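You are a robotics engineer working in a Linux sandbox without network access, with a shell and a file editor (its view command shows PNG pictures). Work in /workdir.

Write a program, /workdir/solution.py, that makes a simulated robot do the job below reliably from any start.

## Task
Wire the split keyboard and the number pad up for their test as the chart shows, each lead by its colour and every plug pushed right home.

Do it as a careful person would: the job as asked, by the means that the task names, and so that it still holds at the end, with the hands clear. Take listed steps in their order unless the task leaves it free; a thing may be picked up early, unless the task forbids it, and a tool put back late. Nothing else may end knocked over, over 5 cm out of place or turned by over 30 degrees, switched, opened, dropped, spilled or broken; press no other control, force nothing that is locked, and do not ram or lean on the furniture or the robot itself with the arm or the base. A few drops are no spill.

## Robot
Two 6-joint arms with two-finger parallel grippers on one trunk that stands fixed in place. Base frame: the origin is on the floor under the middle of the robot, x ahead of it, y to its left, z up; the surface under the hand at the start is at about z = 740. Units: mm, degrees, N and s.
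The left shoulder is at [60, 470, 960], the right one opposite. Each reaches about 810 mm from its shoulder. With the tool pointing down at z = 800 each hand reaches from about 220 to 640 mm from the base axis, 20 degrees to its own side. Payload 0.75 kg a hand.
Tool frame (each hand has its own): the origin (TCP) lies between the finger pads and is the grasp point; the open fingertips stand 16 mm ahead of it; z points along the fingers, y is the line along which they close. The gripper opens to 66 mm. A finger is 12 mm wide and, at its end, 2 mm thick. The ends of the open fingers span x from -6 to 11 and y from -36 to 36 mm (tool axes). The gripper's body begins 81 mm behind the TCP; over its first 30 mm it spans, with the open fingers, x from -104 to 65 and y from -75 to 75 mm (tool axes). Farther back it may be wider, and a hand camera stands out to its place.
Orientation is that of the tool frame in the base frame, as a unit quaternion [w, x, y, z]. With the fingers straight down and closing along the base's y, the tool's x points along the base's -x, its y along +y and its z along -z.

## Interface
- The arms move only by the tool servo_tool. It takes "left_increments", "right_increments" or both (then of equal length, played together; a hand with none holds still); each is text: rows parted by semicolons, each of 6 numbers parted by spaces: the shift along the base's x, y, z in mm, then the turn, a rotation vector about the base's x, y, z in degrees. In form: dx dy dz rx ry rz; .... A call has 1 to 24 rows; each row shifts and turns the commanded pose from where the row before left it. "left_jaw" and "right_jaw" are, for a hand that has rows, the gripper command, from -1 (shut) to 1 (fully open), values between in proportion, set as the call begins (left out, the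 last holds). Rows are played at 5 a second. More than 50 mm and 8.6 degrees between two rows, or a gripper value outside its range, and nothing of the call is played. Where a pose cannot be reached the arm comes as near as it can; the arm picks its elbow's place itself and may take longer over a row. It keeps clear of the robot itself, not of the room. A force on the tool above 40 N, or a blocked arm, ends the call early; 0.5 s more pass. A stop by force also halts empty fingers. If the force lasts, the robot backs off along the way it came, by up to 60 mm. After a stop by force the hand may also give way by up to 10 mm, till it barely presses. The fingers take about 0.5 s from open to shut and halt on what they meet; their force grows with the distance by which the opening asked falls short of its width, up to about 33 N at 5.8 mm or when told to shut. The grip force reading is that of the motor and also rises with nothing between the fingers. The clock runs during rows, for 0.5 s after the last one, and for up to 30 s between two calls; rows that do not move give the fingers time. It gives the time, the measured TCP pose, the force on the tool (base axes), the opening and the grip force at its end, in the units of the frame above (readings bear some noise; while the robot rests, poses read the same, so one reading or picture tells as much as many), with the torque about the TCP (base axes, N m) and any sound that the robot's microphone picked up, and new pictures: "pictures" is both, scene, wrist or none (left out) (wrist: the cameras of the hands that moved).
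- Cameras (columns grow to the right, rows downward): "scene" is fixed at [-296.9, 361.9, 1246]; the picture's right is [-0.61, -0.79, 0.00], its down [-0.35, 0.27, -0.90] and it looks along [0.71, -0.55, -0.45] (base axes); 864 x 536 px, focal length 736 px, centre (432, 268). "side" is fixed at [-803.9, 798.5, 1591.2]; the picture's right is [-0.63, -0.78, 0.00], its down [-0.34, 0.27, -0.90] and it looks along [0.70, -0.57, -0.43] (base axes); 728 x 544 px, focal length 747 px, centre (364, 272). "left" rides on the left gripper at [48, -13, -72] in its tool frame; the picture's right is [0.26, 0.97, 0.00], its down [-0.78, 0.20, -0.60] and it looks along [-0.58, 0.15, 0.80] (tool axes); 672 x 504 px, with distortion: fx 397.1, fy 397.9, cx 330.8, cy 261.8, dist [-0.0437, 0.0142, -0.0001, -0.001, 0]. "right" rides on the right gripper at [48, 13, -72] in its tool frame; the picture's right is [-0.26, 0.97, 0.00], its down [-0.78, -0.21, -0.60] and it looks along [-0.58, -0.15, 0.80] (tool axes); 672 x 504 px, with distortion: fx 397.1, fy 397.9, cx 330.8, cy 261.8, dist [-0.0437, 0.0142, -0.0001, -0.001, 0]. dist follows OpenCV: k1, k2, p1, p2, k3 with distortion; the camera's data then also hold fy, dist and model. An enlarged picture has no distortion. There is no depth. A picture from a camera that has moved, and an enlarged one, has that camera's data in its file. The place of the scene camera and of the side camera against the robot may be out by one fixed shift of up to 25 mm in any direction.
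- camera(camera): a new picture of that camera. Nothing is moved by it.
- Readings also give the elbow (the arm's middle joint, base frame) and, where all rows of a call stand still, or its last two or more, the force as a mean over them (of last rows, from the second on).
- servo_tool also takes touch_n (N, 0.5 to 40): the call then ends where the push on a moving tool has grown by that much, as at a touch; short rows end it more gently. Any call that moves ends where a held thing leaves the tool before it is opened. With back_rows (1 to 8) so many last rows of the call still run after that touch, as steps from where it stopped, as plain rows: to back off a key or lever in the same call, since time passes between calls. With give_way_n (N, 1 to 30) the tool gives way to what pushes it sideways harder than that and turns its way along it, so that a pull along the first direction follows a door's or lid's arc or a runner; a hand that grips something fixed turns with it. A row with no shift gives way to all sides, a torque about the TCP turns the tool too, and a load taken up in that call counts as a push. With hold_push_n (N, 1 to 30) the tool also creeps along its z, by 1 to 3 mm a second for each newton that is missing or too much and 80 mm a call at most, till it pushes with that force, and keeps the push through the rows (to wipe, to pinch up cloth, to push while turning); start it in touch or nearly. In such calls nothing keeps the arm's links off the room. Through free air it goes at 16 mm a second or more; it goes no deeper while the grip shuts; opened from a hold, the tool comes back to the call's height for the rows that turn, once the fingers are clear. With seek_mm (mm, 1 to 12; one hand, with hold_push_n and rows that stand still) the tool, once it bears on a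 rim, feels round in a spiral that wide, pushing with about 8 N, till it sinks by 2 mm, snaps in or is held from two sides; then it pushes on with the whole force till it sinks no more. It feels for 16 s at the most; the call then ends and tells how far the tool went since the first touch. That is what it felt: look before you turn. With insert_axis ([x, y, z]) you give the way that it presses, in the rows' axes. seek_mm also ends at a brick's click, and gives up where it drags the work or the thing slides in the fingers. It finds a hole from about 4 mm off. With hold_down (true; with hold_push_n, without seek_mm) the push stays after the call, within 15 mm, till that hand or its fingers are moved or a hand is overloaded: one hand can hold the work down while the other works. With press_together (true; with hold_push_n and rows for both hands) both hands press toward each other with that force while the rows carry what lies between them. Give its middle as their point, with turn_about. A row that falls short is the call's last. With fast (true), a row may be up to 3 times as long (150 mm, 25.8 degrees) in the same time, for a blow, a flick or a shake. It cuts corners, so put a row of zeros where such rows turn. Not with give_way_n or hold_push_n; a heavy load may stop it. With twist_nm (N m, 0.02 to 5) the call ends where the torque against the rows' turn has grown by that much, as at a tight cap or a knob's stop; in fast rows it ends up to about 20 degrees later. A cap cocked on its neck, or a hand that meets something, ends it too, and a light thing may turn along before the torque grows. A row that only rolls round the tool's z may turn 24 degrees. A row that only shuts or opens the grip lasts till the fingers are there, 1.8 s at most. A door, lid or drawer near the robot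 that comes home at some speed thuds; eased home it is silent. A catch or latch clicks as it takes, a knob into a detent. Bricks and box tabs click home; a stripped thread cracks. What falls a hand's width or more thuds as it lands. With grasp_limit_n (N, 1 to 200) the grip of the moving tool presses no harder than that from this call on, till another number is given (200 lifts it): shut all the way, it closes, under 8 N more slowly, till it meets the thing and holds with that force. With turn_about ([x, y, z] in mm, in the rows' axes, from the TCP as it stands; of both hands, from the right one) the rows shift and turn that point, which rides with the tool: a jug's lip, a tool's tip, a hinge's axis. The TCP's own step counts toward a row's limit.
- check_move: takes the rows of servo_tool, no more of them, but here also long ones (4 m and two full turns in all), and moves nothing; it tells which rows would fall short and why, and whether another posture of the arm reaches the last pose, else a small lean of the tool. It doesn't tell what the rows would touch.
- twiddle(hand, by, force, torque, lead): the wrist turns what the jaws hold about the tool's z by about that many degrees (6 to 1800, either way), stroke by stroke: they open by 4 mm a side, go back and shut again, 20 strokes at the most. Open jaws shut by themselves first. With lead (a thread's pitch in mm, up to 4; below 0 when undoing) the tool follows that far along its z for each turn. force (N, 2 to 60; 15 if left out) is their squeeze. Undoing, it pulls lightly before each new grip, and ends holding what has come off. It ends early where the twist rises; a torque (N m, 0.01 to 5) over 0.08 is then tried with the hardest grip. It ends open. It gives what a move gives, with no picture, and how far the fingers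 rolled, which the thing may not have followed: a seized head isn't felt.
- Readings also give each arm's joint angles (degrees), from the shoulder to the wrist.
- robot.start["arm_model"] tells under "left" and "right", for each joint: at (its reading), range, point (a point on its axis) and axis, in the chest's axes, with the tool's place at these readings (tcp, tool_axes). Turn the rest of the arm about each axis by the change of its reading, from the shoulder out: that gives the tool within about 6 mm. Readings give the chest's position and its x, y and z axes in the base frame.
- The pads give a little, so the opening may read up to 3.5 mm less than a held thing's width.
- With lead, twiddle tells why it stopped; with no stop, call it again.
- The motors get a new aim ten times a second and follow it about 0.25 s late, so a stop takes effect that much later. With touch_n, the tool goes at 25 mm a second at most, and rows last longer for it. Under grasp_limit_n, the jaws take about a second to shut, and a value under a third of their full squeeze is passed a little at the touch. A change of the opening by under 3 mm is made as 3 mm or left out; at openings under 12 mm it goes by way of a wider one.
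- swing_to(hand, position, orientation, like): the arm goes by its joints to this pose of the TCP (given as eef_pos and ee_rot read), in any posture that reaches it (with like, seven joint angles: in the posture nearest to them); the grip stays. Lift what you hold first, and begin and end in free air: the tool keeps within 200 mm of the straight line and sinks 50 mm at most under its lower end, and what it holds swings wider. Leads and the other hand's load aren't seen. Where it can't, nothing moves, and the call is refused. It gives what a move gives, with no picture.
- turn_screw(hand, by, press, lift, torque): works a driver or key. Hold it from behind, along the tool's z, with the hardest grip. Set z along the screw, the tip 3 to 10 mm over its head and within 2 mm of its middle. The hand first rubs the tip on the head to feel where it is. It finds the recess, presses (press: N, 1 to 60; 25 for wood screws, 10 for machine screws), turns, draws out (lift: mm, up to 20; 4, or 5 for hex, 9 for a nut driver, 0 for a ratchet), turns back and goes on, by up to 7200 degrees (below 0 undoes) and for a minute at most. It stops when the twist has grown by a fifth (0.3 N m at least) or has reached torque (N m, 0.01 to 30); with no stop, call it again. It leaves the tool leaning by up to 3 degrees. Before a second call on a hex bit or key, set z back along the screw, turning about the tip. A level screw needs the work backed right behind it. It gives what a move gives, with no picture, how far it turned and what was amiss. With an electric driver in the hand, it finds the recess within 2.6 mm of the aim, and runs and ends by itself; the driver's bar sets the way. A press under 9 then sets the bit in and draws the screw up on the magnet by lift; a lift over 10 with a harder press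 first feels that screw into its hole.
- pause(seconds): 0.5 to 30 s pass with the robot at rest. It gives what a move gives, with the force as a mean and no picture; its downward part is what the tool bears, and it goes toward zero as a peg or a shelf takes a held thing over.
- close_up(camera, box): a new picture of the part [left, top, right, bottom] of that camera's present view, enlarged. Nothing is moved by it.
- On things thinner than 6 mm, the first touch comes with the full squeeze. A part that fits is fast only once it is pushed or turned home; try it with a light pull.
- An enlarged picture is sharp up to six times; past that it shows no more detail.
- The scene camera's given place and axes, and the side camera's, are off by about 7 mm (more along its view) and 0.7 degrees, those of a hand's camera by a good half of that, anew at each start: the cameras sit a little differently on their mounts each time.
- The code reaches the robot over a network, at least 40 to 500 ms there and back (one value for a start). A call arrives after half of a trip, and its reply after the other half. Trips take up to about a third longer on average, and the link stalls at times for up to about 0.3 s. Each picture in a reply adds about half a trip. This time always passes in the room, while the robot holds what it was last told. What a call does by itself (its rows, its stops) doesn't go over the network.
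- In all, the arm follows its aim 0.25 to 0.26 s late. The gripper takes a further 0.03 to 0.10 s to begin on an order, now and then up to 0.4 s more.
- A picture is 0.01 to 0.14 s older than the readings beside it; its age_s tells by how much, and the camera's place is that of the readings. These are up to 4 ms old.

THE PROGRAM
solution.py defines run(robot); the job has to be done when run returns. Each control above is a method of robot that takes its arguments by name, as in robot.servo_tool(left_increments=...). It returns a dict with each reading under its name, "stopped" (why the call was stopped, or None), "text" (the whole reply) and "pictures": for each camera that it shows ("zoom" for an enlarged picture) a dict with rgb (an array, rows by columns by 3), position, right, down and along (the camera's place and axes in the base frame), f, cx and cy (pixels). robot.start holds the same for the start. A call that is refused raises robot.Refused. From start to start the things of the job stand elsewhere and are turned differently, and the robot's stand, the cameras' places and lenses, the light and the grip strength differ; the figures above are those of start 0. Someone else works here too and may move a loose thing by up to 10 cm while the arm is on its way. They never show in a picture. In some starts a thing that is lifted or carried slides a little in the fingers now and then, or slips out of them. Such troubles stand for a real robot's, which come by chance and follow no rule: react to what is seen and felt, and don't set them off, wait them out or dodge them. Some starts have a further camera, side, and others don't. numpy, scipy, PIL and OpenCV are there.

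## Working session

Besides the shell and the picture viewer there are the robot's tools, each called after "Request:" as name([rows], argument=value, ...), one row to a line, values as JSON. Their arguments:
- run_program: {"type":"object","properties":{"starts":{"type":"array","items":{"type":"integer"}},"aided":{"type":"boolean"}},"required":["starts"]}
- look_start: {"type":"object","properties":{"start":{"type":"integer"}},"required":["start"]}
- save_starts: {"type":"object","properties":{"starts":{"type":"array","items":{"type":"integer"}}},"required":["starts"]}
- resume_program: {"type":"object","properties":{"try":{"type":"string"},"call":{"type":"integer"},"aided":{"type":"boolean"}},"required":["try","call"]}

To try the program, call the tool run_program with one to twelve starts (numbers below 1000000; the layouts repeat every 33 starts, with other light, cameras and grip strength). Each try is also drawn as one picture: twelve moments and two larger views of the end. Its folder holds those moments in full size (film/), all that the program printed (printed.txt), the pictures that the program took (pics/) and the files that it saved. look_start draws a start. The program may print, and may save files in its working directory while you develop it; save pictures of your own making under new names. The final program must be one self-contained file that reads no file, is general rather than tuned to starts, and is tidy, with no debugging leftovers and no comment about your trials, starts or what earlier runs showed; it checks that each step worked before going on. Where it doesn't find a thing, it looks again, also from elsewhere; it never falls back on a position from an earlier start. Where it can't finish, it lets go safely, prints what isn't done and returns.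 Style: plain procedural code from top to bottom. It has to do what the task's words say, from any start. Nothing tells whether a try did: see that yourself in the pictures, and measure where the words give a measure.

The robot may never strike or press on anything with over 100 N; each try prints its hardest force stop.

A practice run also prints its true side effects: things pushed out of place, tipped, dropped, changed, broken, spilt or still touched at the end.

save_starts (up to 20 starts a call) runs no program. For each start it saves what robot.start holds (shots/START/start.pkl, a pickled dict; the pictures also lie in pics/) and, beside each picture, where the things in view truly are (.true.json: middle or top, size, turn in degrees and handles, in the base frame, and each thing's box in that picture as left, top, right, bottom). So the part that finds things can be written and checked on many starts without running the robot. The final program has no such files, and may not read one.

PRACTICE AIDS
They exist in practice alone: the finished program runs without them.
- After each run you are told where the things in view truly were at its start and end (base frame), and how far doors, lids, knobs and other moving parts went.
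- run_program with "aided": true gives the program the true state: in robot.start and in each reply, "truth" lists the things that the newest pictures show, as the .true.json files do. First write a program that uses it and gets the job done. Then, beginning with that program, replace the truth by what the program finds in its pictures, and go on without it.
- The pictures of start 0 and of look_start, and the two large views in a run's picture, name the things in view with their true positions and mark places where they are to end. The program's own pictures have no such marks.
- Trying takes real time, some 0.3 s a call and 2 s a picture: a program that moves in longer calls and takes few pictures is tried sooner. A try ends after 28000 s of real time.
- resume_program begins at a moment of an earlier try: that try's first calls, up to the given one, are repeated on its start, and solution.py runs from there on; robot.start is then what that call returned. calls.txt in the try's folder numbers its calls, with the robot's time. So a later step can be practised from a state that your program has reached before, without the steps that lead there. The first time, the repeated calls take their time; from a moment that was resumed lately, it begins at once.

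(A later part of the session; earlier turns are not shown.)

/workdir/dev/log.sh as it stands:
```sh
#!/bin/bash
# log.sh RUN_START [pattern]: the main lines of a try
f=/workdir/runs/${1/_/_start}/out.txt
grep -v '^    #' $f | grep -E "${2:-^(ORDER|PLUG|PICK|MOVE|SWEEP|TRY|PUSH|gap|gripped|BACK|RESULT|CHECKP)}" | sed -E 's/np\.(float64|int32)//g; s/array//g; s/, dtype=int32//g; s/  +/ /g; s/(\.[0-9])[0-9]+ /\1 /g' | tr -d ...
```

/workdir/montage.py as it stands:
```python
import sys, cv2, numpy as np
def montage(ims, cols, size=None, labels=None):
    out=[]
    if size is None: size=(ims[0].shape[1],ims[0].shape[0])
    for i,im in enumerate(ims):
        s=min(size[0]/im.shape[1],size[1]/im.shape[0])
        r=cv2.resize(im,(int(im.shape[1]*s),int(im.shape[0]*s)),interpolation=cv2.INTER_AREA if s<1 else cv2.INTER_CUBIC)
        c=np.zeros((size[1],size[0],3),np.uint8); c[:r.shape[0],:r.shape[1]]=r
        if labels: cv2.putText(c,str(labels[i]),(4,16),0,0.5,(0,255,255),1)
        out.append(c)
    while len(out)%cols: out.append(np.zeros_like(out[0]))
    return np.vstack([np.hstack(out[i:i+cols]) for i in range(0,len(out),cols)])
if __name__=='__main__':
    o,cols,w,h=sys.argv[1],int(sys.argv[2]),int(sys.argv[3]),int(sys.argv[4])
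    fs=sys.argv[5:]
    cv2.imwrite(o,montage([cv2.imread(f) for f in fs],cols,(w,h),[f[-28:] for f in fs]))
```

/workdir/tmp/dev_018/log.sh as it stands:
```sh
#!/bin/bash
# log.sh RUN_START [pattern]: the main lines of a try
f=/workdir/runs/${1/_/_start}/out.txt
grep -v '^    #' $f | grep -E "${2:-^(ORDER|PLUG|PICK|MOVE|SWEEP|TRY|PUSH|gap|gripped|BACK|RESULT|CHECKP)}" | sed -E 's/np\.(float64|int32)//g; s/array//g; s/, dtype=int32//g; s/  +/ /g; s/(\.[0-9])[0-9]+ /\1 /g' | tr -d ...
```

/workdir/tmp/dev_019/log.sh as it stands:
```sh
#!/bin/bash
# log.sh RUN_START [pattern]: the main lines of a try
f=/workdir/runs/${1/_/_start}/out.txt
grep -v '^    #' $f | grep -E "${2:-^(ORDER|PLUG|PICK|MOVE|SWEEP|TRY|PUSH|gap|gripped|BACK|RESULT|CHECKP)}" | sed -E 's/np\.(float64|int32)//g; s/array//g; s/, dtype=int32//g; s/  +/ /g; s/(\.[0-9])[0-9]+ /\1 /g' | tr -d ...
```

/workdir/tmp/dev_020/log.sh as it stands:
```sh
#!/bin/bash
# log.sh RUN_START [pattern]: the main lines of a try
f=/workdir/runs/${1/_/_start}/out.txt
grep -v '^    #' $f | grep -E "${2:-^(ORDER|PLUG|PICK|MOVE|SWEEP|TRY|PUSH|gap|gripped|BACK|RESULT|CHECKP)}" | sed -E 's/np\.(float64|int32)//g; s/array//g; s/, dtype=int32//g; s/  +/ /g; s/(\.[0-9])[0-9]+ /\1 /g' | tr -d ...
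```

```bash
cd /workdir/dev; ./log.sh 021_1 '^(ORDER|PLUG|PICK|MOVE|SWEEP|TRY|PUSH|gripped|BACK|CHECKP|carried)' 130 | sed -E 's/behind: |tilt: |lean: |turned: |width: |opening: |aside: |squeeze: //g'
```

```text
ORDER [black, red, blue, white, yellow] [[3.3 0. 0. 0. 0.31]
CHECKPOINT 124 black supply
PLUG black power [ 254.0 -435.0 744.9 -10.5 15.1 -88.65] supply room 220.66
MOVE to [ 280.2 -454.0 745.6 0. 0. -88.88]
PICK right {17.0, 20.0, -8.0, 0.0, 11.9, 24.9, 0.0, 0.0}
gripped 10.6 True [-10.7 -1.4 23.0 -9.1 14.5 2.77]
PLUG black power [ 282.0 -447.2 743.0 -1.6 6.9 -82.46] supply room 194.09
PICK right {17.0, 20.0, 0.0, 0.0, 11.9, 24.9, 0.0, 0.0}
gripped 22.4 False [-10.6 4.4 20.0 -2.4 15.6 0.95]
PLUG black power [ 273.2 -448.4 746.1 3.0 3.3 -83.74] supply room 202.63
MOVE to [ 296.5 -473.9 747.1 0. 0. -83.78]
PICK right {39.0, 20.0, 0.0, 0.0, 5.5, 18.5, 0.0, 0.0}
gripped 5.5 True [-30.7 -2.5 29.3 0.8 17.2 0.07]
PLUG black power [ 299.8 -468.1 744.7 5.2 1.4 -79.04] supply room 176.87
PICK right {17.0, 20.0, 0.0, 0.0, 11.9, 24.9, 0.0, 0.0}
gripped 10.3 True [-9.8 3.4 20.9 3.6 16.9 0.03]
carried [1.9 0.7 0.08]
TRY power supply right 20 home True [ 9.1 -0.6 0.79]
CHECKPOINT 211 black tester
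PLUG black power [ 269.4 -215.4 742.4 -8.5 -7.4 107.27] tester room 203.80
PICK right {17.0, 20.0, 0.0, 0.0, 11.9, 21.4, 1.8, 6.0}
gripped 10.8 True [-11.4 -0.4 22.6 -6.8 14.5 1.43]
carried [0.6 2.0 0.21]
TRY power tester right 20 home True [ 9.7 -0.2 0.49]
CHECKPOINT 259 red right half
PLUG red small jack [472.4 312.0 744.8 -1.8 0.2 87.02] right half room -17.61
SWEEP left 32 -1 room -16.5 length 86.57
PLUG red small jack [472.4 312.0 744.8 -1.8 0.3 86.99] right half room -17.66
SWEEP left 40 -1 room -15.8 length 85.87
PLUG red small jack [472.5 311.8 745.1 -1.9 0.5 86.91] right half room -17.76
SWEEP left 40 -1 room -15.1 length 85.16
PLUG red small jack [472.4 311.9 745.3 -1.5 1.1 86.87] right half room -17.64
SWEEP left 32 -1 room -16.5 length 86.55
PLUG red small jack [472.4 311.9 745.2 -1.9 0.6 86.94] right half room -17.62
SWEEP left 40 -1 room -15.8 length 85.81
PLUG red small jack [472.4 311.9 745.1 -1.9 0.8 86.83] right half room -17.56
SWEEP left 40 -1 room -14.9 length 84.91
PLUG red small jack [472.5 312.0 744.7 -2.0 0.5 86.92] right half room -17.76
SWEEP left 32 -1 room -16.6 length 86.68
PLUG red small jack [472.2 311.7 745.4 -1.5 0.2 87.14] right half room -17.43
SWEEP left 40 -1 room -15.7 length 85.73
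PLUG red small jack [472.4 311.8 745.2 -2.0 0.2 86.94] right half room -17.58
SWEEP left 40 -1 room -15.0 length 85.02
CHECKPOINT 378 red left half
PLUG red small jack [465.0 -30.2 750.8 2.0 0.2 -91.18] left half room 14.84
SWEEP left 40 -1 room 13.4 length 56.53
PLUG red small jack [465.9 -30.2 750.5 4.3 2.2 -90.54] left half room 14.11
SWEEP left 40 -1 room 12.4 length 57.55
PLUG red small jack [ 387.3 -11.5 748.1 3.8 2.4 -104.04] left half room 88.93
MOVE to [370. 5.9 749.1 0. 0. -90. ]
PICK left {17.0, 5.0, 0.0, 0.0, 10.9, 23.9, 0.0, 0.0}
PLUG red small jack [ 386.9 -11.2 746.9 1.9 4.2 -103.58] left half room 89.34
MOVE to [370. 25.9 747.8 0. 0. -90. ]
PICK left {39.0, 5.0, 0.0, 0.0, 5.5, 18.5, 0.0, 0.0}
gripped 5.3 True [-33.9 -0.2 16.5 -0.1 5.8 0.08]
PLUG red small jack [377.0 25.2 750.1 0.8 -1.0 -84.33] left half room 102.93
PICK left {17.0, 20.0, 0.0, 0.0, 10.9, 23.9, 0.0, 0.0}
gripped 9.7 True [-11.8 1.6 18.2 2.2 20.6 0.02]
carried [-2.7 0.0 -1.84]
TRY small jack left half left 20 home True [14.3 -1.2 0.07]
CHECKPOINT 474 blue left half
PLUG blue narrow usb [301.3 149.9 747.6 0.1 -1.3 88.3 ] left half room 164.92
PICK left {17.0, 25.0, 0.0, 0.0, 15.0, 28.0, 0.0, 0.0}
gripped 13.9 True [-9.7 0.6 22.1 0.7 24.6 -0.27]
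carried [-0.4 -0.9 0.23]
TRY narrow usb left half left 25 home True [ 7.1 -0.6 0.13]
CHECKPOINT 516 blue tester
PLUG blue wide usb [ 280.1 -363.6 746.4 1.7 -1.8 -91.66] tester room 195.02
PICK right {17.0, 20.0, 0.0, 0.0, 16.0, 29.0, 0.0, 0.0}
gripped 15.2 True [-13.2 -0.5 19.9 -2.1 20.5 0.16]
carried [ 1.1 1.5 -0.06]
TRY wide usb tester right 20 home True [ 8.9 -0.7 0.21]
CHECKPOINT 554 white microphone
PLUG white large jack [ 425.9 -447.3 752.1 -0.9 -0.6 -85.38] microphone room 49.58
MOVE to [ 409.9 -449.9 751.9 0. 0. -45. ]
PICK right {17.0, 20.0, 8.0, 0.0, 14.8, 27.8, 0.0, 0.0}
gripped 13.4 True [-13. 0.3 17.9 -8.1 21.2 1.29]
PLUG white large jack [ 411.5 -459.0 752.2 0.0 -2.0 -61.24] microphone room 69.42
PICK right {17.0, 20.0, 0.0, 0.0, 14.8, 27.8, 0.0, 0.0}
gripped 13.6 True [-13.1 0.6 15.1 -0.0 22.2 0.24]
carried [0.8 0.9 1.05]
TRY large jack microphone right 20 home True [30.0 -0.4 0.9 ]
CHECKPOINT 618 white tester
PLUG white large jack [ 395.7 -136.6 754. 3.1 -2.9 99.42] tester room 81.61
MOVE to [ 370. -106.0 753.0 0. 0. 90. ]
PICK right {17.0, -10.0, 0.0, 0.0, 14.8, 27.8, 0.0, 0.0}
gripped 13.6 True [-13.5 0.7 5.7 -3.2 -9.5 0.14]
PLUG white large jack [ 373.2 -119.0 753.5 3.8 0.7 97.65] tester room 105.04
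MOVE to [370. -86.0 753.0 0. 0. 90. ]
PICK right {17.0, 5.0, 0.0, 0.0, 14.8, 27.8, 0.0, 0.0}
gripped 13.4 True [-14.3 -1.2 9.3 -0.3 6.0 -0. ]
PLUG white large jack [ 379.1 -112.0 753.1 -0.0 -3.6 94.02] tester room 100.21
MOVE to [370. -86.0 752.5 0. 0. 90. ]
PICK right {17.0, 5.0, 0.0, 0.0, 14.8, 27.8, 0.0, 0.0}
gripped 13.4 True [-12.5 -1.4 9.2 0.5 5.9 0.15]
PLUG white large jack [ 366.9 -112.4 754.5 1.7 -2.9 93.71] tester room 112.47
MOVE to [370. -86.0 753.7 0. 0. 90. ]
PICK right {17.0, 5.0, 0.0, 0.0, 14.8, 27.8, 0.0, 0.0}
gripped 13.4 True [-12.7 -1.5 9.5 -3.6 6.0 -0.18]
PLUG white large jack [ 370.3 -111.3 754.0 3.8 -0.5 93.31] tester room 109.13
MOVE to [370. -86.0 753.3 0. 0. 90. ]
PICK right {17.0, 5.0, 0.0, 0.0, 14.8, 27.8, 0.0, 0.0}
gripped 13.6 True [-13.9 0.0 9.1 -0.7 5.8 -0.19]
PLUG white large jack [ 379.4 -109.2 753.1 3.6 -0.7 94.01] tester room 100.00
MOVE to [370. -86.0 752.4 0. 0. 90. ]
PICK right {17.0, 5.0, 0.0, 0.0, 14.8, 27.8, 0.0, 0.0}
gripped 13.6 True [-13.5 -0.8 9.6 0.7 6.0 0.18]
PLUG white large jack [ 375.9 -110.6 753.5 3.3 -1.1 93.11] tester room 103.69
MOVE to [370. -86.0 752.8 0. 0. 90. ]
PICK right {17.0, 5.0, 0.0, 0.0, 14.8, 27.8, 0.0, 0.0}
gripped 13.6 True [-14.9 -0.2 11.9 0.7 5.8 -0.63]
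PLUG white large jack [ 380.7 -108.3 753.7 2.7 -1.3 97.3 ] tester room 97.91
MOVE to [370. -86.0 753.0 0. 0. 90. ]
PICK right {17.0, 5.0, 0.0, 0.0, 14.8, 27.8, 0.0, 0.0}
gripped 13.6 True [-14.3 0.2 9.6 -0.2 6.3 -0.46]
PLUG white large jack [ 383.7 -110.8 753.7 3.0 -1.6 87.42] tester room 97.27
MOVE to [370.6 -86.0 753.0 0. 0. 87.47]
PICK right {17.0, 5.0, 0.0, 0.0, 14.8, 27.8, 0.0, 0.0}
gripped 13.6 True [-13.5 -1.0 9.3 -1.4 6.5 -0.34]
CHECKPOINT 800 yellow tester
PLUG yellow wide usb [ 329.7 -155.9 747.7 -0.6 1.8 -89.95] tester room 149.33
PICK right {17.0, 20.0, 0.0, 0.0, 16.0, 29.0, 0.0, 0.0}
gripped 15.0 True [-14.1 -1.3 18.6 -2. 20.6 0.4 ]
carried [0.5 0.7 0.02]
TRY wide usb tester right 20 home True [ 9.1 -0.2 0.16]
CHECKPOINT 843 yellow number pad
PLUG yellow narrow usb [331.3 128.7 748.1 0.6 -0.1 96.62] number pad room 136.31
PICK right {17.0, 20.0, 0.0, 0.0, 15.0, 28.0, 0.0, 0.0}
gripped 13.9 True [-13.5 -0.6 20.6 -3.2 17.1 0.07]
carried [ 1.9 -1.6 0.72]
TRY narrow usb number pad right 20 home True [ 6.5 -1.0 -0.07]
CHECKPOINT 892 black supply
CHECKPOINT 895 black tester
CHECKPOINT 898 red right half
PLUG red small jack [451.5 328.3 746.8 -2.9 1.3 51.74] right half room 11.19
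MOVE to [378.6 290.9 747.3 0. 0. 51.79]
PICK left {39.0, 20.0, 0.0, 0.0, 5.5, 18.5, 0.0, 0.0}
gripped 5.3 True [-32.7 1.7 25.4 -1.4 20.3 0.13]
PLUG red small jack [377.4 292.5 746.8 -0.1 1.7 50.87] right half room 85.42
PICK left {17.0, 20.0, 0.0, 0.0, 10.9, 23.9, 0.0, 0.0}
gripped 9.7 True [-11.7 1.0 19.8 1.5 20.7 -0.31]
carried [-1.5 0.2 -1.05]
TRY small jack right half left 20 home True [14.0 -0.5 0.54]
CHECKPOINT 959 red left half
CHECKPOINT 962 blue left half
CHECKPOINT 965 blue tester
CHECKPOINT 969 white microphone
CHECKPOINT 972 white tester
PLUG white large jack [ 374.3 -110.3 753.9 2.0 -0.7 94.67] tester room 104.83
MOVE to [ 409.9 -230.1 753.5 0. 0. 45. ]
PICK right {17.0, 5.0, 0.0, 0.0, 14.8, 27.8, 0.0, 0.0}
gripped 13.6 True [-11.1 2.4 10.7 -1.8 5.7 -0.24]
BACK OUT
PLUG white large jack [ 401.1 -224.3 756.7 0.2 -8.2 27.51] tester room 88.31
PICK right {21.0, 20.0, 0.0, 0.0, 14.8, 24.9, 1.5, 3.4}
gripped 13.6 True [-18.0 -1.6 13.7 -2.0 15.1 0.38]
BACK OUT
carried [-1.0 -0.1 -1.4 ]
TRY large jack tester right 20 home True [30.8 0.0 -0.56]
CHECKPOINT 1039 yellow tester
PLUG yellow wide usb [ 442.6 -190.4 748.0 1.5 1.1 30.58] tester room 47.54
MOVE to [ 412.0 -172.9 748.1 0. 0. 30.58]
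PICK right {39.0, 20.0, 0.0, 0.0, 5.5, 18.5, 0.0, 0.0}
gripped 5.5 True [-31.5 0.5 25.9 -0.1 21.6 -0.23]
PLUG yellow wide usb [ 409.3 -159.5 748.8 2.1 -0.9 52.22] tester room 78.27
PICK right {17.0, 20.0, 0.0, 0.0, 16.0, 29.0, 0.0, 0.0}
gripped 14.7 True [-11.5 1.1 18.6 -0.5 20.3 0.29]
carried [0.9 1.8 1.38]
TRY wide usb tester right 20 home True [ 9.5 -0.3 -0.03]
CHECKPOINT 1102 yellow number pad
PLUG yellow narrow usb [ 413.3 -121.9 747.9 1.3 -1. 14.75] number pad room 80.24
PICK right {17.0, 20.0, 0.0, 0.0, 15.0, 28.0, 0.0, 0.0}
gripped 13.9 True [-10.4 -1.8 22.3 -1.9 18.4 0.16]
carried [-1. -2.5 -0.68]
TRY narrow usb number pad right 20 home True [ 6.4 -0.5 0.02]
CHECKPOINT 1180 black supply
CHECKPOINT 1183 black tester
CHECKPOINT 1186 red right half
CHECKPOINT 1190 red left half
CHECKPOINT 1193 blue left half
CHECKPOINT 1196 blue tester
PLUG blue wide usb [ 444.0 -236.8 748.0 0.9 9.7 5.39] tester room 46.52
MOVE to [ 338.9 -218.7 750.3 0. 0. 5.29]
PICK right {24.0, 20.0, 0.0, 0.0, 16.0, 25.5, 1.8, 4.5}
gripped 15.0 True [-18.8 -2.9 21.2 0.0 29.5 -0.03]
PLUG blue wide usb [ 332.2 -230.0 750.9 7.9 2.3 167.17] tester room 131.20
MOVE to [ 310. -286.0 749.7 0. 0. 90. ]
PICK right {47.0, 20.0, 0.0, 180.0, 5.5, 11.8, 0.1, 9.5}
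gripped 0.0 False [ 56.5 -5.9 7.4 -43.9 -8.4 -174.09]
PLUG blue wide usb [ 357.0 -244.5 758.0 2.5 6.4 -22.92] tester room 132.50
MOVE to [ 337.8 -305.5 759.7 0. 0. -23.02]
PICK right {9.0, 20.0, 0.0, 0.0, 16.0, 23.0, -0.5, 9.0}
gripped 16.5 False [ -2.8 -2.1 21.4 -12.7 32.5 0.58]
PLUG blue wide usb [ 358.6 -251.1 746.6 -13.3 2. -25.35] tester room 130.66
MOVE to [ 397.6 -186.1 746.4 0. 0. -25.59]
PICK right {24.0, 5.0, 0.0, 0.0, 16.0, 22.0, 0.0, 11.0}
gripped 15.2 True [-19.3 0.4 18.4 -10.4 15.7 -0.38]
PLUG blue wide usb [ 400.4 -183.0 752.8 15.7 -2.1 3.52] tester room 91.85
PICK right {17.0, 20.0, 0.0, 0.0, 16.0, 29.0, 0.0, 0.0}
gripped 17.4 False [-12.0 -1.9 18.1 19.1 19.7 -3.76]
PLUG blue wide usb [ 400.7 -181.8 752.9 18.4 -0.2 6.3 ] tester room 91.55
MOVE to [ 428.9 -218.4 752.6 0. 0. 6.57]
PICK right {17.0, 30.0, 0.0, 0.0, 16.0, 29.0, 0.0, 0.0}
PLUG blue wide usb [ 400.7 -181.6 753.1 16.7 -0.7 6.5 ] tester room 91.51
MOVE to [ 428.9 -218.4 752.7 0. 0. 6.8 ]
PICK right {47.0, 20.0, 0.0, 0.0, 5.5, 15.0, 1.8, 5.2}
gripped 2.0 True [-36.8 -3.1 33.0 17.7 21.7 -2.56]
BACK OUT
PLUG blue wide usb [ 427.4 -215.3 749.4 -1.4 2.9 5.59] tester room 63.92
PICK right {17.0, 20.0, 0.0, 0.0, 16.0, 29.0, 0.0, 0.0}
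gripped 15.0 True [ -8.9 -1.7 21.3 -10.1 22.3 2.01]
carried [ 0.7 -2.4 -2.45]
TRY wide usb tester right 20 home True [ 9.4 -0.1 0.62]
CHECKPOINT 1347 white microphone
CHECKPOINT 1350 white tester
PLUG white large jack [ 395.1 -254.5 752.8 1.7 3.1 -18.17] tester room 94.82
PICK right {13.0, 20.0, 0.0, 0.0, 14.8, 24.3, -1.8, 6.0}
gripped 12.5 True [-6.6 -8.1 22.4 -3.9 26.7 -0.18]
BACK OUT
PLUG white large jack [ 388.0 -255.3 753.5 1.7 0.8 -18.36] tester room 101.85
MOVE to [ 338.2 -324.4 753.8 0. 0. -18.37]
PICK right {24.0, 20.0, 0.0, 0.0, 14.8, 27.8, 0.0, 0.0}
gripped 13.6 True [-21.3 0.7 17.5 1.4 23.5 0.15]
PLUG white large jack [ 340.8 -316.9 752.1 0.7 3.1 -22.33] tester room 148.15
PICK right {17.0, 20.0, 0.0, 0.0, 14.8, 27.8, 0.0, 0.0}
gripped 13.4 True [-12.4 -1.1 17.0 3.2 25.5 0.14]
PLUG white large jack [ 362.9 -281.4 754.5 -0.1 3.1 -20.25] tester room 126.51
PICK right {17.0, 20.0, 0.0, 0.0, 14.8, 27.8, 0.0, 0.0}
gripped 13.6 True [-11.0 -1.5 17.3 -2.6 27.6 0.61]
carried [-1.4 1.8 -1.13]
TRY large jack tester right 20 home True [29.5 -0.4 0.53]
CHECKPOINT 1444 yellow tester
PLUG yellow wide usb [ 370.3 -133.8 744.3 1.7 7.4 31.22] tester room 121.26
PICK right {17.0, 20.0, 0.0, 0.0, 16.0, 29.0, 0.0, 0.0}
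gripped 13.9 True [-10.8 1.0 24.3 -0.1 14.7 0.03]
carried [-0.1 1.4 -1.02]
TRY wide usb tester right 20 home False [ 6.7 -0.0 0.55]
PLUG yellow wide usb [ 455.2 -165.8 741.6 -6.0 2.9 7.7 ] tester room 37.46
PICK right {17.0, 20.0, 0.0, 0.0, 16.0, 29.0, 0.0, 0.0}
gripped 13.9 True [-7.8 -1.7 25.7 -0.8 16.1 0.04]
carried [-0.8 -0.8 -3.02]
TRY wide usb tester right 20 home False [6.6 2.2 1.09]
PLUG yellow wide usb [ 454.5 -166.2 741.4 -6.0 3.1 8.91] tester room 38.04
PICK right {17.0, 20.0, 0.0, 0.0, 16.0, 29.0, 0.0, 0.0}
gripped 13.9 True [-6.7 -0.6 27.0 -1.0 16. -0.15]
carried [ 0.6 -3.4 -1.65]
TRY wide usb tester right 20 home False [5.6 3.6 3.32]
```

```bash
cd /workdir/dev; ./log.sh 021_19 '^(ORDER|PLUG|PICK|MOVE|SWEEP|TRY|PUSH|gripped|BACK|CHECKP|carried|pushed)' 130 | sed -E 's/behind: |tilt: |lean: |turned: |width: |opening: |aside: |squeeze: //g'
```

```text
pushed right half 17.3 [17.3 -2.3 -0.8 ]
pushed left half 1.9 [ 1.9 -0.4 -1. ]
pushed number pad 4.3 [ 4.3 0.4 -0. ]
ORDER [white, black, red, yellow, blue] [[3.3 0. 0. 0. 0. ]
CHECKPOINT 119 white microphone
PLUG white large jack [ 439.1 -440.0 750.3 -3.4 -1.6 -90.98] microphone room 31.23
MOVE to [ 355. -418.9 749.6 0. 0. -90. ]
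PICK right {17.0, 5.0, 15.0, 0.0, 14.8, 27.8, 0.0, 0.0}
gripped 13.6 True [-14.5 -3.1 13.3 -15.8 5.8 -0.1 ]
PLUG white large jack [ 358.3 -421.7 748.7 1.1 -0.6 -83.24] microphone room 113.60
PICK right {17.0, 20.0, 0.0, 0.0, 14.8, 27.8, 0.0, 0.0}
gripped 13.4 True [-14.4 -2.2 15.9 2.2 20.5 -0.51]
carried [-1.8 0.4 -0.53]
TRY large jack microphone right 20 home True [30.2 1.1 1.31]
CHECKPOINT 178 white tester
PLUG white large jack [ 417.5 -146.9 748.6 1.1 -1.0 52.89] tester room 59.07
PICK right {17.0, 20.0, 0.0, 0.0, 14.8, 27.8, 0.0, 0.0}
gripped 13.4 True [-12.0 -0.6 15.4 1.3 21.2 -0.18]
carried [0.3 0.3 0.25]
TRY large jack tester right 20 home True [30.1 0.4 1.35]
CHECKPOINT 220 black supply
PLUG black power [ 257.3 -568.7 742.2 -2.8 10.6 -103.58] supply room 210.59
MOVE to [ 370. -538.9 743.1 0. 0. -90. ]
PICK right {24.0, 20.0, -8.0, 0.0, 11.9, 24.9, 0.0, 0.0}
gripped 10.4 True [-18.3 0.9 24.3 -2.8 15.5 1.54]
PLUG black power [ 377.6 -549.3 745.3 0.9 3.8 -68.77] supply room 98.71
PICK right {17.0, 20.0, 0.0, 0.0, 11.9, 24.9, 0.0, 0.0}
gripped 10.5 True [-10.3 0.4 20.5 -0.8 16.3 0.21]
carried [ 1.8 2.6 -0.17]
TRY power supply right 20 home True [9.7 0.1 0.25]
CHECKPOINT 279 black tester
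PLUG black power [ 346.6 -199.6 740.6 6.7 -8.1 82.67] tester room 123.49
PICK right {17.0, 20.0, 0.0, 0.0, 11.9, 24.9, 0.0, 0.0}
gripped 10.5 True [-13.1 -0.2 19.1 3.4 17.5 -0.86]
carried [2.0 1.5 3.36]
TRY power tester right 20 home True [9.8 0.7 0.73]
CHECKPOINT 316 red right half
PLUG red small jack [445.4 304.4 747.2 -1.7 -1.3 89.32] right half room 31.01
MOVE to [355.1 289.0 747.3 0. 0. 89.33]
PICK left {17.0, -10.0, -8.0, 0.0, 10.9, 23.9, 0.0, 0.0}
gripped 9.5 True [-15.1 2.3 10.9 7.2 -8.8 0.57]
PLUG red small jack [355.1 287.8 747.1 -0.7 -0.2 88.88] right half room 121.44
PICK left {17.0, 20.0, 0.0, 0.0, 10.9, 23.9, 0.0, 0.0}
gripped 9.5 True [-13.4 0.8 18.6 -1.7 20.8 0.34]
carried [ 0.6 -1.5 0.77]
TRY small jack right half left 20 home True [13.6 1.0 1.14]
CHECKPOINT 375 red left half
PLUG red small jack [441.1 -22.0 744.2 -0.1 0.2 -37.52] left half room 39.53
PICK left {17.0, 20.0, 0.0, 0.0, 10.9, 23.9, 0.0, 0.0}
gripped 9.5 True [-9.2 0.8 17.7 -0.7 20.7 0.05]
carried [0.5 0.1 0.97]
TRY small jack left half left 20 home True [13.8 0.7 1.27]
CHECKPOINT 415 yellow tester
PLUG yellow wide usb [357.5 -44.3 743.4 -1.1 -0.0 -94.03] tester room 109.22
MOVE to [340. -98.9 743.2 0. 0. -90. ]
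PICK right {17.0, 5.0, 0.0, 0.0, 16.0, 29.0, 0.0, 0.0}
gripped 14.8 True [-11.5 0.8 12.9 -0.4 6.2 -0.11]
PLUG yellow wide usb [338.6 -99.1 743.4 -0.6 -0.1 -90.44] tester room 129.26
PICK right {17.0, 20.0, 0.0, 0.0, 16.0, 29.0, 0.0, 0.0}
gripped 14.8 True [-13.5 1.1 19.0 -0.8 20.8 0.29]
carried [-0.6 1.6 0.75]
TRY wide usb tester right 20 home True [9.3 0.6 0.54]
CHECKPOINT 478 yellow number pad
PLUG yellow narrow usb [365.9 138.0 745.3 -0.3 -1.3 88.39] number pad room 112.19
MOVE to [340.3 29.0 745.1 0. 0. 88.38]
PICK right {9.0, 30.0, 0.0, 0.0, 15.0, 28.0, 0.0, 0.0}
gripped 14.1 True [ 0.4 4.5 20.5 0.2 29.2 -0.26]
PLUG yellow narrow usb [358.7 37.5 743.0 1.4 -0.4 66.5 ] number pad room 121.62
PICK right {17.0, 20.0, 0.0, 0.0, 15.0, 28.0, 0.0, 0.0}
gripped 13.8 True [-11.4 0.1 20.8 0.1 19.9 0.36]
carried [ 1.9 -1.1 -0.05]
TRY narrow usb number pad right 20 home True [6.5 0.4 0.36]
CHECKPOINT 542 blue tester
PLUG blue wide usb [ 302.2 -200.1 743.5 -0.4 -0.1 -86.96] tester room 166.99
PICK right {17.0, 20.0, 0.0, 0.0, 16.0, 29.0, 0.0, 0.0}
gripped 15.0 True [-13.6 -1.1 20.5 -0.5 20.6 0.36]
carried [ 3.0 -0.6 -0.06]
TRY wide usb tester right 20 home True [9.4 0.5 0.54]
CHECKPOINT 582 blue left half
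CHECKPOINT 594 white microphone
CHECKPOINT 598 white tester
CHECKPOINT 601 black supply
CHECKPOINT 604 black tester
CHECKPOINT 607 red right half
CHECKPOINT 617 red left half
CHECKPOINT 626 yellow tester
CHECKPOINT 630 yellow number pad
CHECKPOINT 633 blue tester
CHECKPOINT 636 blue left half
PLUG blue narrow usb [288.5 225.6 744.9 -0.5 -2.0 96.3 ] left half room 186.20
PICK left {17.0, 30.0, 0.0, 0.0, 15.0, 28.0, 0.0, 0.0}
gripped 13.8 True [-9.3 0.9 22.8 0.3 29.4 -0.81]
carried [ 2.8 -1.9 1.18]
TRY narrow usb left half left 30 home False [-0.2 -1.4 0.04]
TRY narrow usb left half left 30 home False [-0.4 -1.1 0.54]
TRY narrow usb left half left 30 home False [-0.0 -1.5 0.31]
pushed left half -4.5 [-4.5 -2.6 0.47]
PLUG blue narrow usb [326.7 187.4 745.1 -4.8 -4.7 85.18] left half room 148.29
PICK left {17.0, 30.0, 0.0, 0.0, 15.0, 28.0, 0.0, 0.0}
gripped 13.8 True [-10.8 0.5 22.0 -0.3 29.9 0.09]
carried [ 3.8 -0.6 1.31]
TRY narrow usb left half left 30 home False [-0.6 -0.9 0.37]
TRY narrow usb left half left 30 home True [ 6.9 -1.6 3.79]
CHECKPOINT 943 white microphone
CHECKPOINT 947 white tester
CHECKPOINT 950 black supply
CHECKPOINT 953 black tester
CHECKPOINT 956 red right half
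CHECKPOINT 966 red left half
CHECKPOINT 975 yellow tester
CHECKPOINT 979 yellow number pad
CHECKPOINT 982 blue tester
CHECKPOINT 985 blue left half
```

```bash
cd /workdir/dev; ./log.sh 021_19 '^(CHECKP|again|survey|socket|pushed|offsets)' 200 | sed -n '/CHECKPOINT 316/,$p' | sed 's/T\[/ [/' | head -70
```

```text
CHECKPOINT 316 red right half
again right half LINK [0.9 2.5 0.9 0.2 0.0 0.45] 4 4  [522.0, 212.0, 786.0]/91.0/0
again right half LINK [-1.7 0.6 0.1 0.3 -0.2 0.32] 4 5  [523.0, 213.0, 786.0]/90.0/0
CHECKPOINT 375 red left half
again left half LINK [-0.6 0.2 0.0 -0.4 -0.3 -0.9 ] 7 8  [523.0, 75.0, 786.0]/90.0/0
again left half LINK [-2.4 0.4 1.1 -0.1 0.0 0.18] 7 8  [523.0, 75.0, 786.0]/90.0/0
CHECKPOINT 415 yellow tester
again tester PAD [-0.3 -0.0 0.9 -0.1 -0.0 -0.19] 34 41 
again tester PAD [-0.4 0.7 0.4 0.2 -0.4 0.46] 32 41 
CHECKPOINT 478 yellow number pad
again number pad USB [-0.5 -0.0 0.5 -0.0 0.1 -0.06] 4 4  [523.0, -48.0, 786.0]/90.0/0
again number pad USB [-0.0 0.5 -0.2 -0.0 -0.0 0.53] 4 5  [523.0, -49.0, 786.0]/91.0/0
CHECKPOINT 542 blue tester
again tester KEYS [ 0.1 -0.0 0.8 -0.0 -0.0 -0.26] 29 40 
again tester KEYS [-0.3 0.4 0.1 0.0 -0.7 -0.11] 29 42 
CHECKPOINT 582 blue left half
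again left half USB [ 1.9 -2.7 -1.5 0.2 -0.0 -0.16] 1 8  [510.0, 67.0, 786.0]/103.0/0
offsets left [-0.0 -0.0 -0.1 -3.3 0.1 1.82]
survey left half [467.5 63.3 783.5 -0.6 -0.3 11.9 ] 0.75
offsets left [-0.0 -0.0 -0.1 -3.3 0.1 1.8 ]
survey left half [475.6 63.2 776.3 -2.2 -0.2 10.58] 0.26
offsets left [-0.0 -0.0 -0.1 -3.3 0.1 1.8 ]
survey left half [457.3 60.8 793.9 -0.0 0.0 10.16] 0.26
offsets left [-0.0 -0.0 -0.1 -3.3 0.1 1.8 ]
survey left half [461.5 119.1 804.8 -0.7 0.1 7.38] 0.33
CHECKPOINT 594 white microphone
again microphone OUT [ 0.1 -0.1 -0.1 -0.0 0.0 0. ] 13 17 
CHECKPOINT 598 white tester
again tester MIC [-0.0 0.2 -0.1 0. -0.0 0. ] 27 40 
CHECKPOINT 601 black supply
again supply OUT [-0.0 0.0 0.3 0.0 -0.0 0.01] 11 15 
CHECKPOINT 604 black tester
again tester POWER [ 0.1 0.0 -0.0 0.0 -0.0 0.03] 24 34 
CHECKPOINT 607 red right half
again right half LINK [ 0.0 9.0 3.9 -0.3 0.2 0. ] 0 5  [503.0, 194.0, 786.0]/110.0/0
offsets left [-0.0 -0.0 -0.1 -3.3 0.1 1.82]
survey right half [498.5 233.4 770.7 1.0 -0.2 -11.98] 0.37
offsets left [-0.0 -0.0 -0.1 -3.3 0.2 1.86]
survey right half [515.8 161.5 762.8 -0.4 -0.0 5.42] 0.47
offsets left [-0.0 -0.0 -0.1 -3.3 0.2 1.86]
survey right half [455.3 273.9 782. 0. -0. -0. ] 0.23
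CHECKPOINT 617 red left half
again left half LINK [ 0.8 -3.4 -0.5 0.5 0.2 -0.1 ] 1 8  [510.0, 67.0, 786.0]/103.0/0
offsets left [-0.0 -0.0 -0.1 -3.3 0.2 1.87]
survey left half [461.5 65.6 790.1 0.1 0.3 11.8 ] 0.40
offsets left [-0.0 -0.0 -0.1 -3.3 0.2 1.87]
survey left half [564.7 96.5 716.6 -0.3 0.5 6.54] 0.36
offsets left [-0.0 -0.0 -0.1 -3.4 0.2 1.87]
survey left half [530.1 24.5 723.6 0.1 0.0 2.44] 0.34
CHECKPOINT 626 yellow tester
again tester PAD [ 0.0 -0.0 0.1 -0. 0.0 0.03] 28 41 
CHECKPOINT 630 yellow number pad
again number pad USB [ 0.0 -0.3 0.0 -0. -0.0 0.14] 4 5  [523.0, -49.0, 786.0]/91.0/0
CHECKPOINT 633 blue tester
again tester KEYS [0.1 0.0 0.1 0.0 0.0 0.06] 29 42 
CHECKPOINT 636 blue left half
again left half USB [ 1.4 -2. -1.0 0.2 -0.0 -0.12] 1 8  [510.0, 67.0, 786.0]/103.0/0
offsets left [-0.0 -0.0 -0.1 -3.4 0.1 1.86]
survey left half [467.6 62.8 783.7 -0.4 -0.3 11.91] 0.77
socket left half USB left 30 0 [467.4 63.1 783.6 -0.6 -0.0 11.36] 8 w0.4 w0.2 m0.1 s0.1 s0.3  [510.0, 67.0, 786.0]/103.0/0
again left half USB [ 0.0 0.1 -0.0 0.2 0.0 0.54] 8 8  [510.0, 67.0, 786.0]/103.0/0
offsets left [-0.1 -0.0 -0.1 -3.4 0.1 1.86]
survey left half [468.1 63.4 783.3 -1.4 -0.2 11.41] 0.73
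pushed left half -4.5 [-4.5 -2.6 0.47]
again left half USB [-9.0 -0.9 4.0 0.1 -0.0 0.22] 8 8  [511.0, 67.0, 786.0]/103.0/0
again left half USB [-9.1 -1.0 3.7 -0.0 -0.2 -0.09] 6 8  [511.0, 67.0, 786.0]/103.0/0
CHECKPOINT 943 white microphone
again microphone OUT [-0.2 0.0 -0.1 0.0 0.0 0.01] 13 17 
CHECKPOINT 947 white tester
again tester MIC [-0.0 -0.1 0.3 -0.0 -0.0 0.01] 27 40 
```

View /workdir/runs/021_start19/film.png

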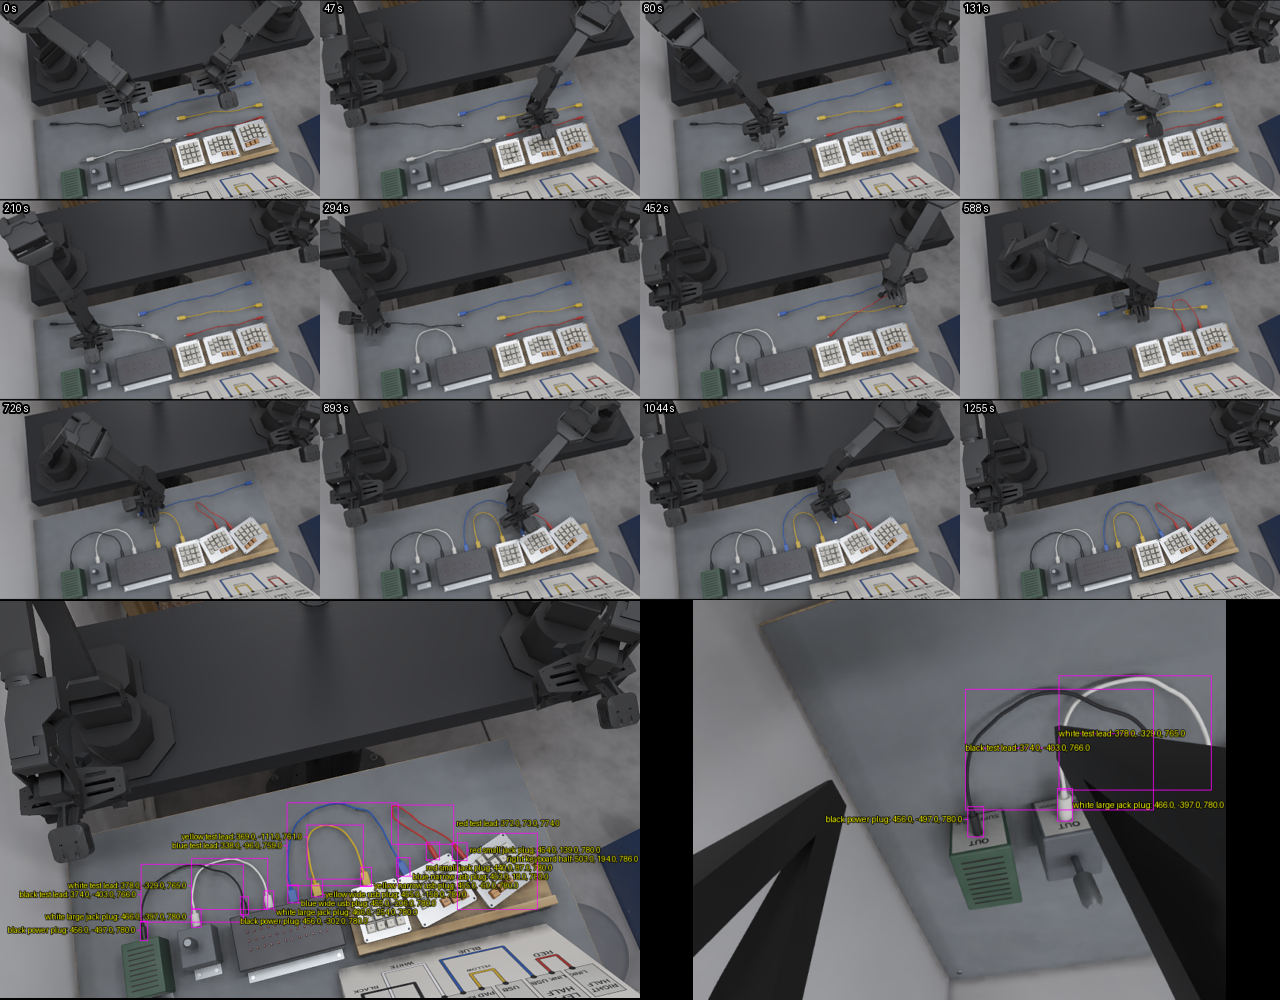

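```bash
cd /workdir/dev; sed -n '/CHECKPOINT 478/,/CHECKPOINT 542/p' ../runs/021_start19/out.txt | cut -c1-150 | sed -n 4,36p; ls ../runs/021_start19/v | grep -E '^0(4[89]|50|51).*png' | tr '\n' ' '; python view.py 021_19:483p,485p,500p,503p 2 560
```

```text
    #482 r 14 at [ 280.53 -468.76 1005.81] aim [ -3.62 -11.59  -8.67] F [6. 1. 1.] w 65.80  t626/569
    #483 l 6 at [382.49 308.09 881.49] aim [ -2.24 -12.47 -10.1 ] F [-2.  0.  2.] w 65.60  t628/569
down on yellow [391.73 305.86 745.37] 130 []
    #485 l 6 at [ 271.84  230.5  1006.44] aim [ -9.38 -10.47  -3.53] F [ 4. -2. -2.] w 65.60  t630/571
overview -10 460 [[]]
    #487 l 3 at [ 271.45  233.69 1002.38] aim [-10.09  -7.97  -7.5 ] F [ 6. -5.  1.] w 65.60  t631/572
overview 0 460 [[(0.91, np.int32(364), np.int32(120))]]
    #489 l 7 at [358.79 121.09 881.03] aim [ -8.4  -10.75  -6.97] F [-2.  3.  2.] w 65.60  t633/574
down on yellow [364.   120.   744.45] 55 [(0.92, array([1, 5], dtype=int32))]
   fit yellow narrow usb [365.98 138.09 745.33  -0.31  -1.34  88.39] 0.79 [0.51]
PLUG yellow narrow usb [365.98 138.09 745.33  -0.31  -1.34  88.39] number pad room 112.19
MOVE to [340.39  29.06 745.17   0.     0.    88.38]
    #492 l 8 at [ 279.12  328.94 1006.53] aim [ -6.14  -9.41 -11.14] F [ 4. -4.  2.] w 65.60  t636/577
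PICK right {'behind': 9.0, 'tilt': 30.0, 'lean': 0.0, 'turned': 0.0, 'width': 15.0, 'opening': 28.0, 'aside': 0.0, 'squeeze': 0.0}
    #493 r 19 at [365.87 110.58 788.92] aim [ 3.82 -3.03 -5.34] F [1. 2. 2.] w 44.90  t641/579
   fit yellow narrow usb [351.98 136.04 743.25   0.81  -0.41  88.6 ] 0.80 [0.38, 0.01]
    #495 r 2 at [351.99 123.15 773.22] aim [6.53 1.01 0.71] F [ -7. -13.   3.] w 27.90  t642/581
    #496 r 8 at [356.22 125.05 757.36] aim [ 7.87 -3.05 -3.88] F [ -8. -12.   7.] w 28.10  t644/584
down [-1.83 -4.51 -0.2   0.31 -0.19  0.26]
    #497 r 2 at [356.25 125.69 760.48] aim [ 9.27 -1.    8.2 ] F [-5. -7.  1.] w 27.90  t646/585
    #498 r 4 at [356.32 126.   761.29] aim [ 9.2  -1.32  7.39] F [ -6. -10.   1.] w 14.10  t647/587
gripped 14.10 True [ 0.4   4.56 20.59  0.24 29.2  -0.26]
    #499 r 5 at [353.5  120.74 818.53] aim [ 2.94  0.55 18.18] F [10. 16. -4.] w 14.10  t649/590
    #500 r 9 at [352.8   18.73 782.59] aim [-10.44  -7.95 -17.43] F [4. 6. 4.] w 13.90  t651/595
    #501 r 9 at [348.17  21.71 773.5 ] aim [-23.42  -9.67 -24.19] F [6. 7. 4.] w 13.90  t654/601
put 9 [ 8.13  5.01 15.12]
    #502 r 2 at [348.9   23.45 779.13] aim [-7.2  -0.75  0.44] F [ 6.  7. -4.] w 13.90  t655/604
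    #503 r 2 at [346.7   26.67 784.36] aim [-5.27 -3.69 -9.4 ] F [-1. -1.  2.] w 13.90  t656/606
    #504 r 2 at [347.5   27.56 785.46] aim [ -6.07  -4.58 -10.5 ] F [1. 0. 3.] w 25.80  t657/608
    #505 r 6 at [335.01   2.56 846.84] aim [ 5.75 -4.94  7.98] F [ 7.  8. -5.] w 27.00  t659/610
    #506 r 22 at [331.43  14.21 882.78] aim [ 4.24 -4.66  8.48] F [ 5.  7. -2.] w 66.00  t664/612
down on yellow [340.    15.06 745.17] 130 [(0.92, array([12,  8], dtype=int32))]
   fit yellow narrow usb [358.77  37.55 743.02   1.4   -0.49  66.5 ] 0.84 [0.55]
0480.png 0481.png 0484.png 0486.png 0488.png 0490.png 0491.png 0494.png 0507.png 0508.png 0510.png 0517.png 
```

View /workdir/tmp/m.png

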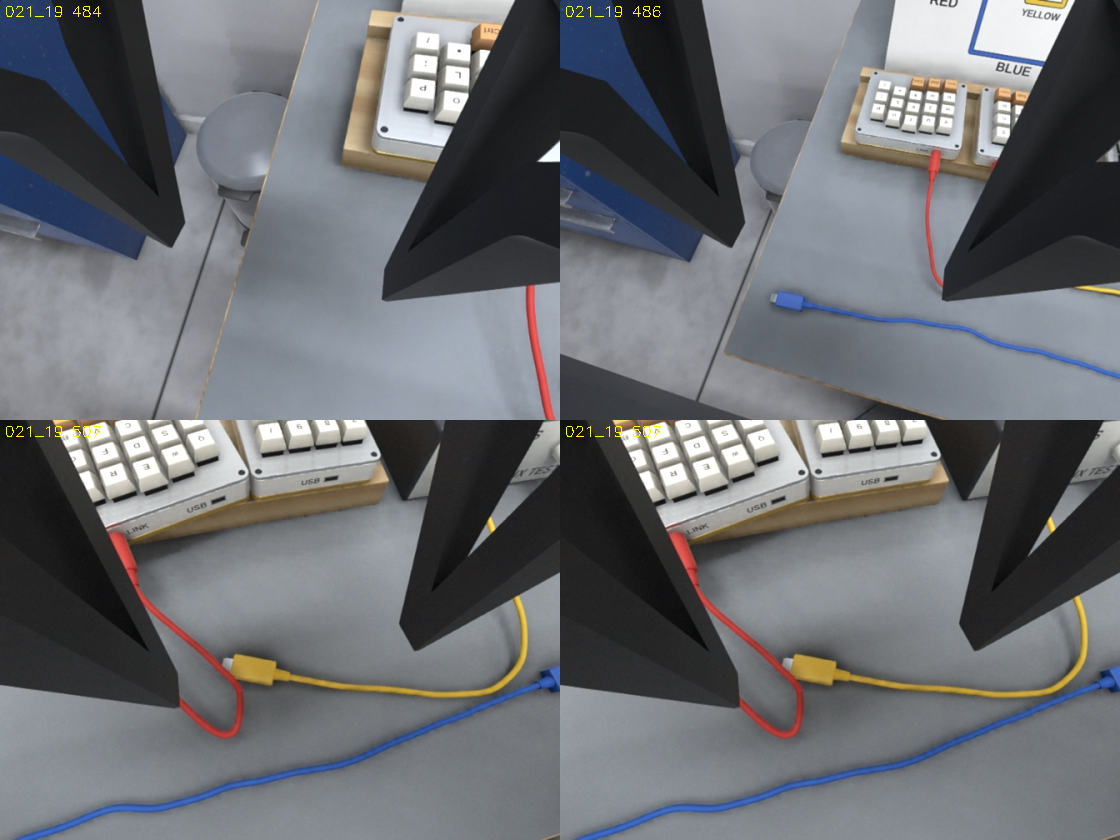

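```bash
cd /workdir/dev; python view.py 021_19:490p,494p 2 560
```

```text
(no output)
```

View /workdir/tmp/m.png

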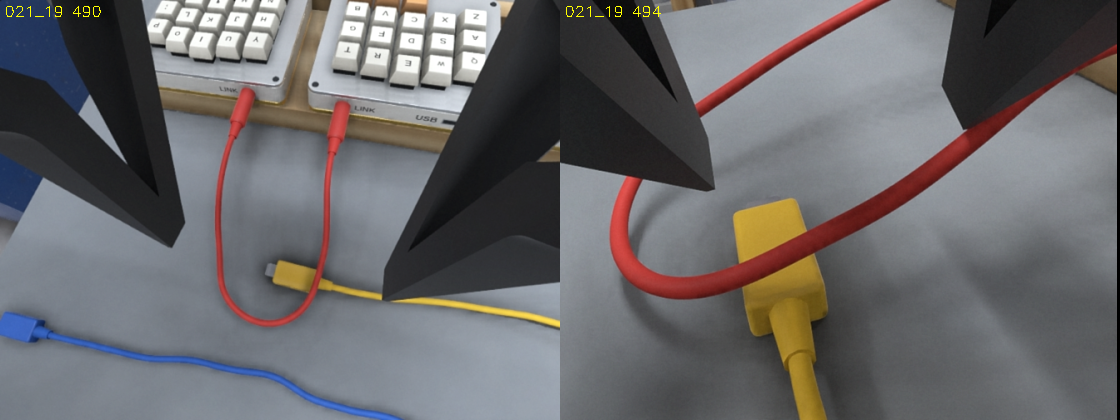

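```bash
cd /workdir/dev; sed -n '/CHECKPOINT 259/,/CHECKPOINT 378/p' ../runs/021_start1/out.txt | cut -c1-260 | sed -n 4,32p; python view.py 021_1:263p,264,266,280 2 560
```

```text
again right half LINK [ 4.2   2.83  1.56  0.64 -0.01 -1.15] 4 4 T[504.0, 219.0, 785.0]/89.0/1
    #264 l 6 at [399.54 297.44 885.76] aim [-1.31 -1.05 -4.38] F [-8.  3.  0.] w 66.00  t352/325
down on red [471.66 297.92 745.53] 130 [(0.69, array([0, 1], dtype=int32))]
   fit red small jack [472.42 312.04 744.87  -1.82   0.21  87.02] 0.71 [0.62]
PLUG red small jack [472.42 312.04 744.87  -1.82   0.21  87.02] right half room -17.61
SWEEP left 32 -1 room -16.57 length 86.57
    #267 l 8 at [432.83 297.99 803.13] aim [-1.64  3.61 -9.56] F [2. 0. 3.] w 45.10  t356/327
   fit red small jack [472.57 313.37 747.26  -1.4   -0.76  87.17] 0.84 [0.84]
    #269 l 2 at [450.63 281.08 776.55] aim [15.62  0.83 -2.4 ] F [-24.  10.  17.] w 0.00  t357/329
    #270 l 2 at [450.75 279.18 773.75] aim [-1.45  3.42 -1.15] F [-13.   6.   8.] w 0.20  stopped in row 2 (left hand): the force on the tool passed its limit at 40 N (the readings are from after the stop); the commanded pose is now the measured one t358/330
    #271 l 8 at [451.77 274.52 765.42] aim [-1.67  3.38 -1.22] F [ 2. -2. -4.] w 0.00  stopped in row 7 (left hand): the force on the tool passed its limit at 42 N (the readings are from after the stop); the commanded pose is now the measured one t360/331
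    #272 l 7 at [454.03 273.38 760.22] aim [ 3.12 13.63 -9.8 ] F [-14.   2.  18.] w 0.00  t362/333
set down [-21.83  -6.04   0.57]
    #273 l 10 at [373.83 284.   762.31] aim [-2.95  1.25 -1.67] F [ 5. -2. -5.] w 0.00  t365/334
    #274 l 4 at [377.65 279.54 855.29] aim [ 0.85 -0.15  0.11] F [-1. -0. -5.] w 0.00  t366/335
    #275 l 8 at [378.86 298.14 880.31] aim [-4.86 -1.31 -3.37] F [-7.  3. -0.] w 66.00  t368/336
down on red [385.31 299.39 747.35] 130 [(0.82, array([87, -2], dtype=int32))]
    #277 l 2 at [404.17 296.72 886.04] aim [-4.49 -0.11 -4.08] F [-8.  3. -0.] w 66.00  t370/337
down on red [473.   297.   745.43] 50 [(0.68, array([-2,  2], dtype=int32))]
   fit red small jack [472.48 312.07 744.86  -1.86   0.31  86.99] 0.70 [0.59]
PLUG red small jack [472.48 312.07 744.86  -1.86   0.31  86.99] right half room -17.66
SWEEP left 40 -1 room -15.87 length 85.87
    #280 l 9 at [429.87 302.12 800.75] aim [-5.25  3.7  -7.07] F [2. 0. 3.] w 45.10  t373/340
   fit red small jack [472.59 312.97 747.95  -2.45  -3.71  89.03] 0.81 [0.81]
    #282 l 3 at [445.82 278.87 783.85] aim [-0.12  3.63 -0.25] F [ 5. -5. -4.] w 0.00  stopped in row 3 (left hand): the force on the tool passed its limit at 40 N (the readings are from after the stop); the commanded pose is now the measured one t375/342
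    #283 l 2 at [449.4  264.55 776.38] aim [12.15 -3.37  0.69] F [-22.  11.  11.] w 0.90  t376/342
    #284 l 5 at [450.73 259.56 772.44] aim [-0.23  3.64 -0.44] F [ 2. -2. -2.] w 0.00  stopped in row 3 (left hand): the force on the tool passed its limit at 40 N (the readings are from after the stop); the commanded pose is now the measured one t377/343
    #285 l 8 at [450.93 263.84 760.67] aim [-1.52  7.53 -9.54] F [-6.  0. 13.] w 0.00  t379/345
set down [-23.44  -1.14   1.71]
```

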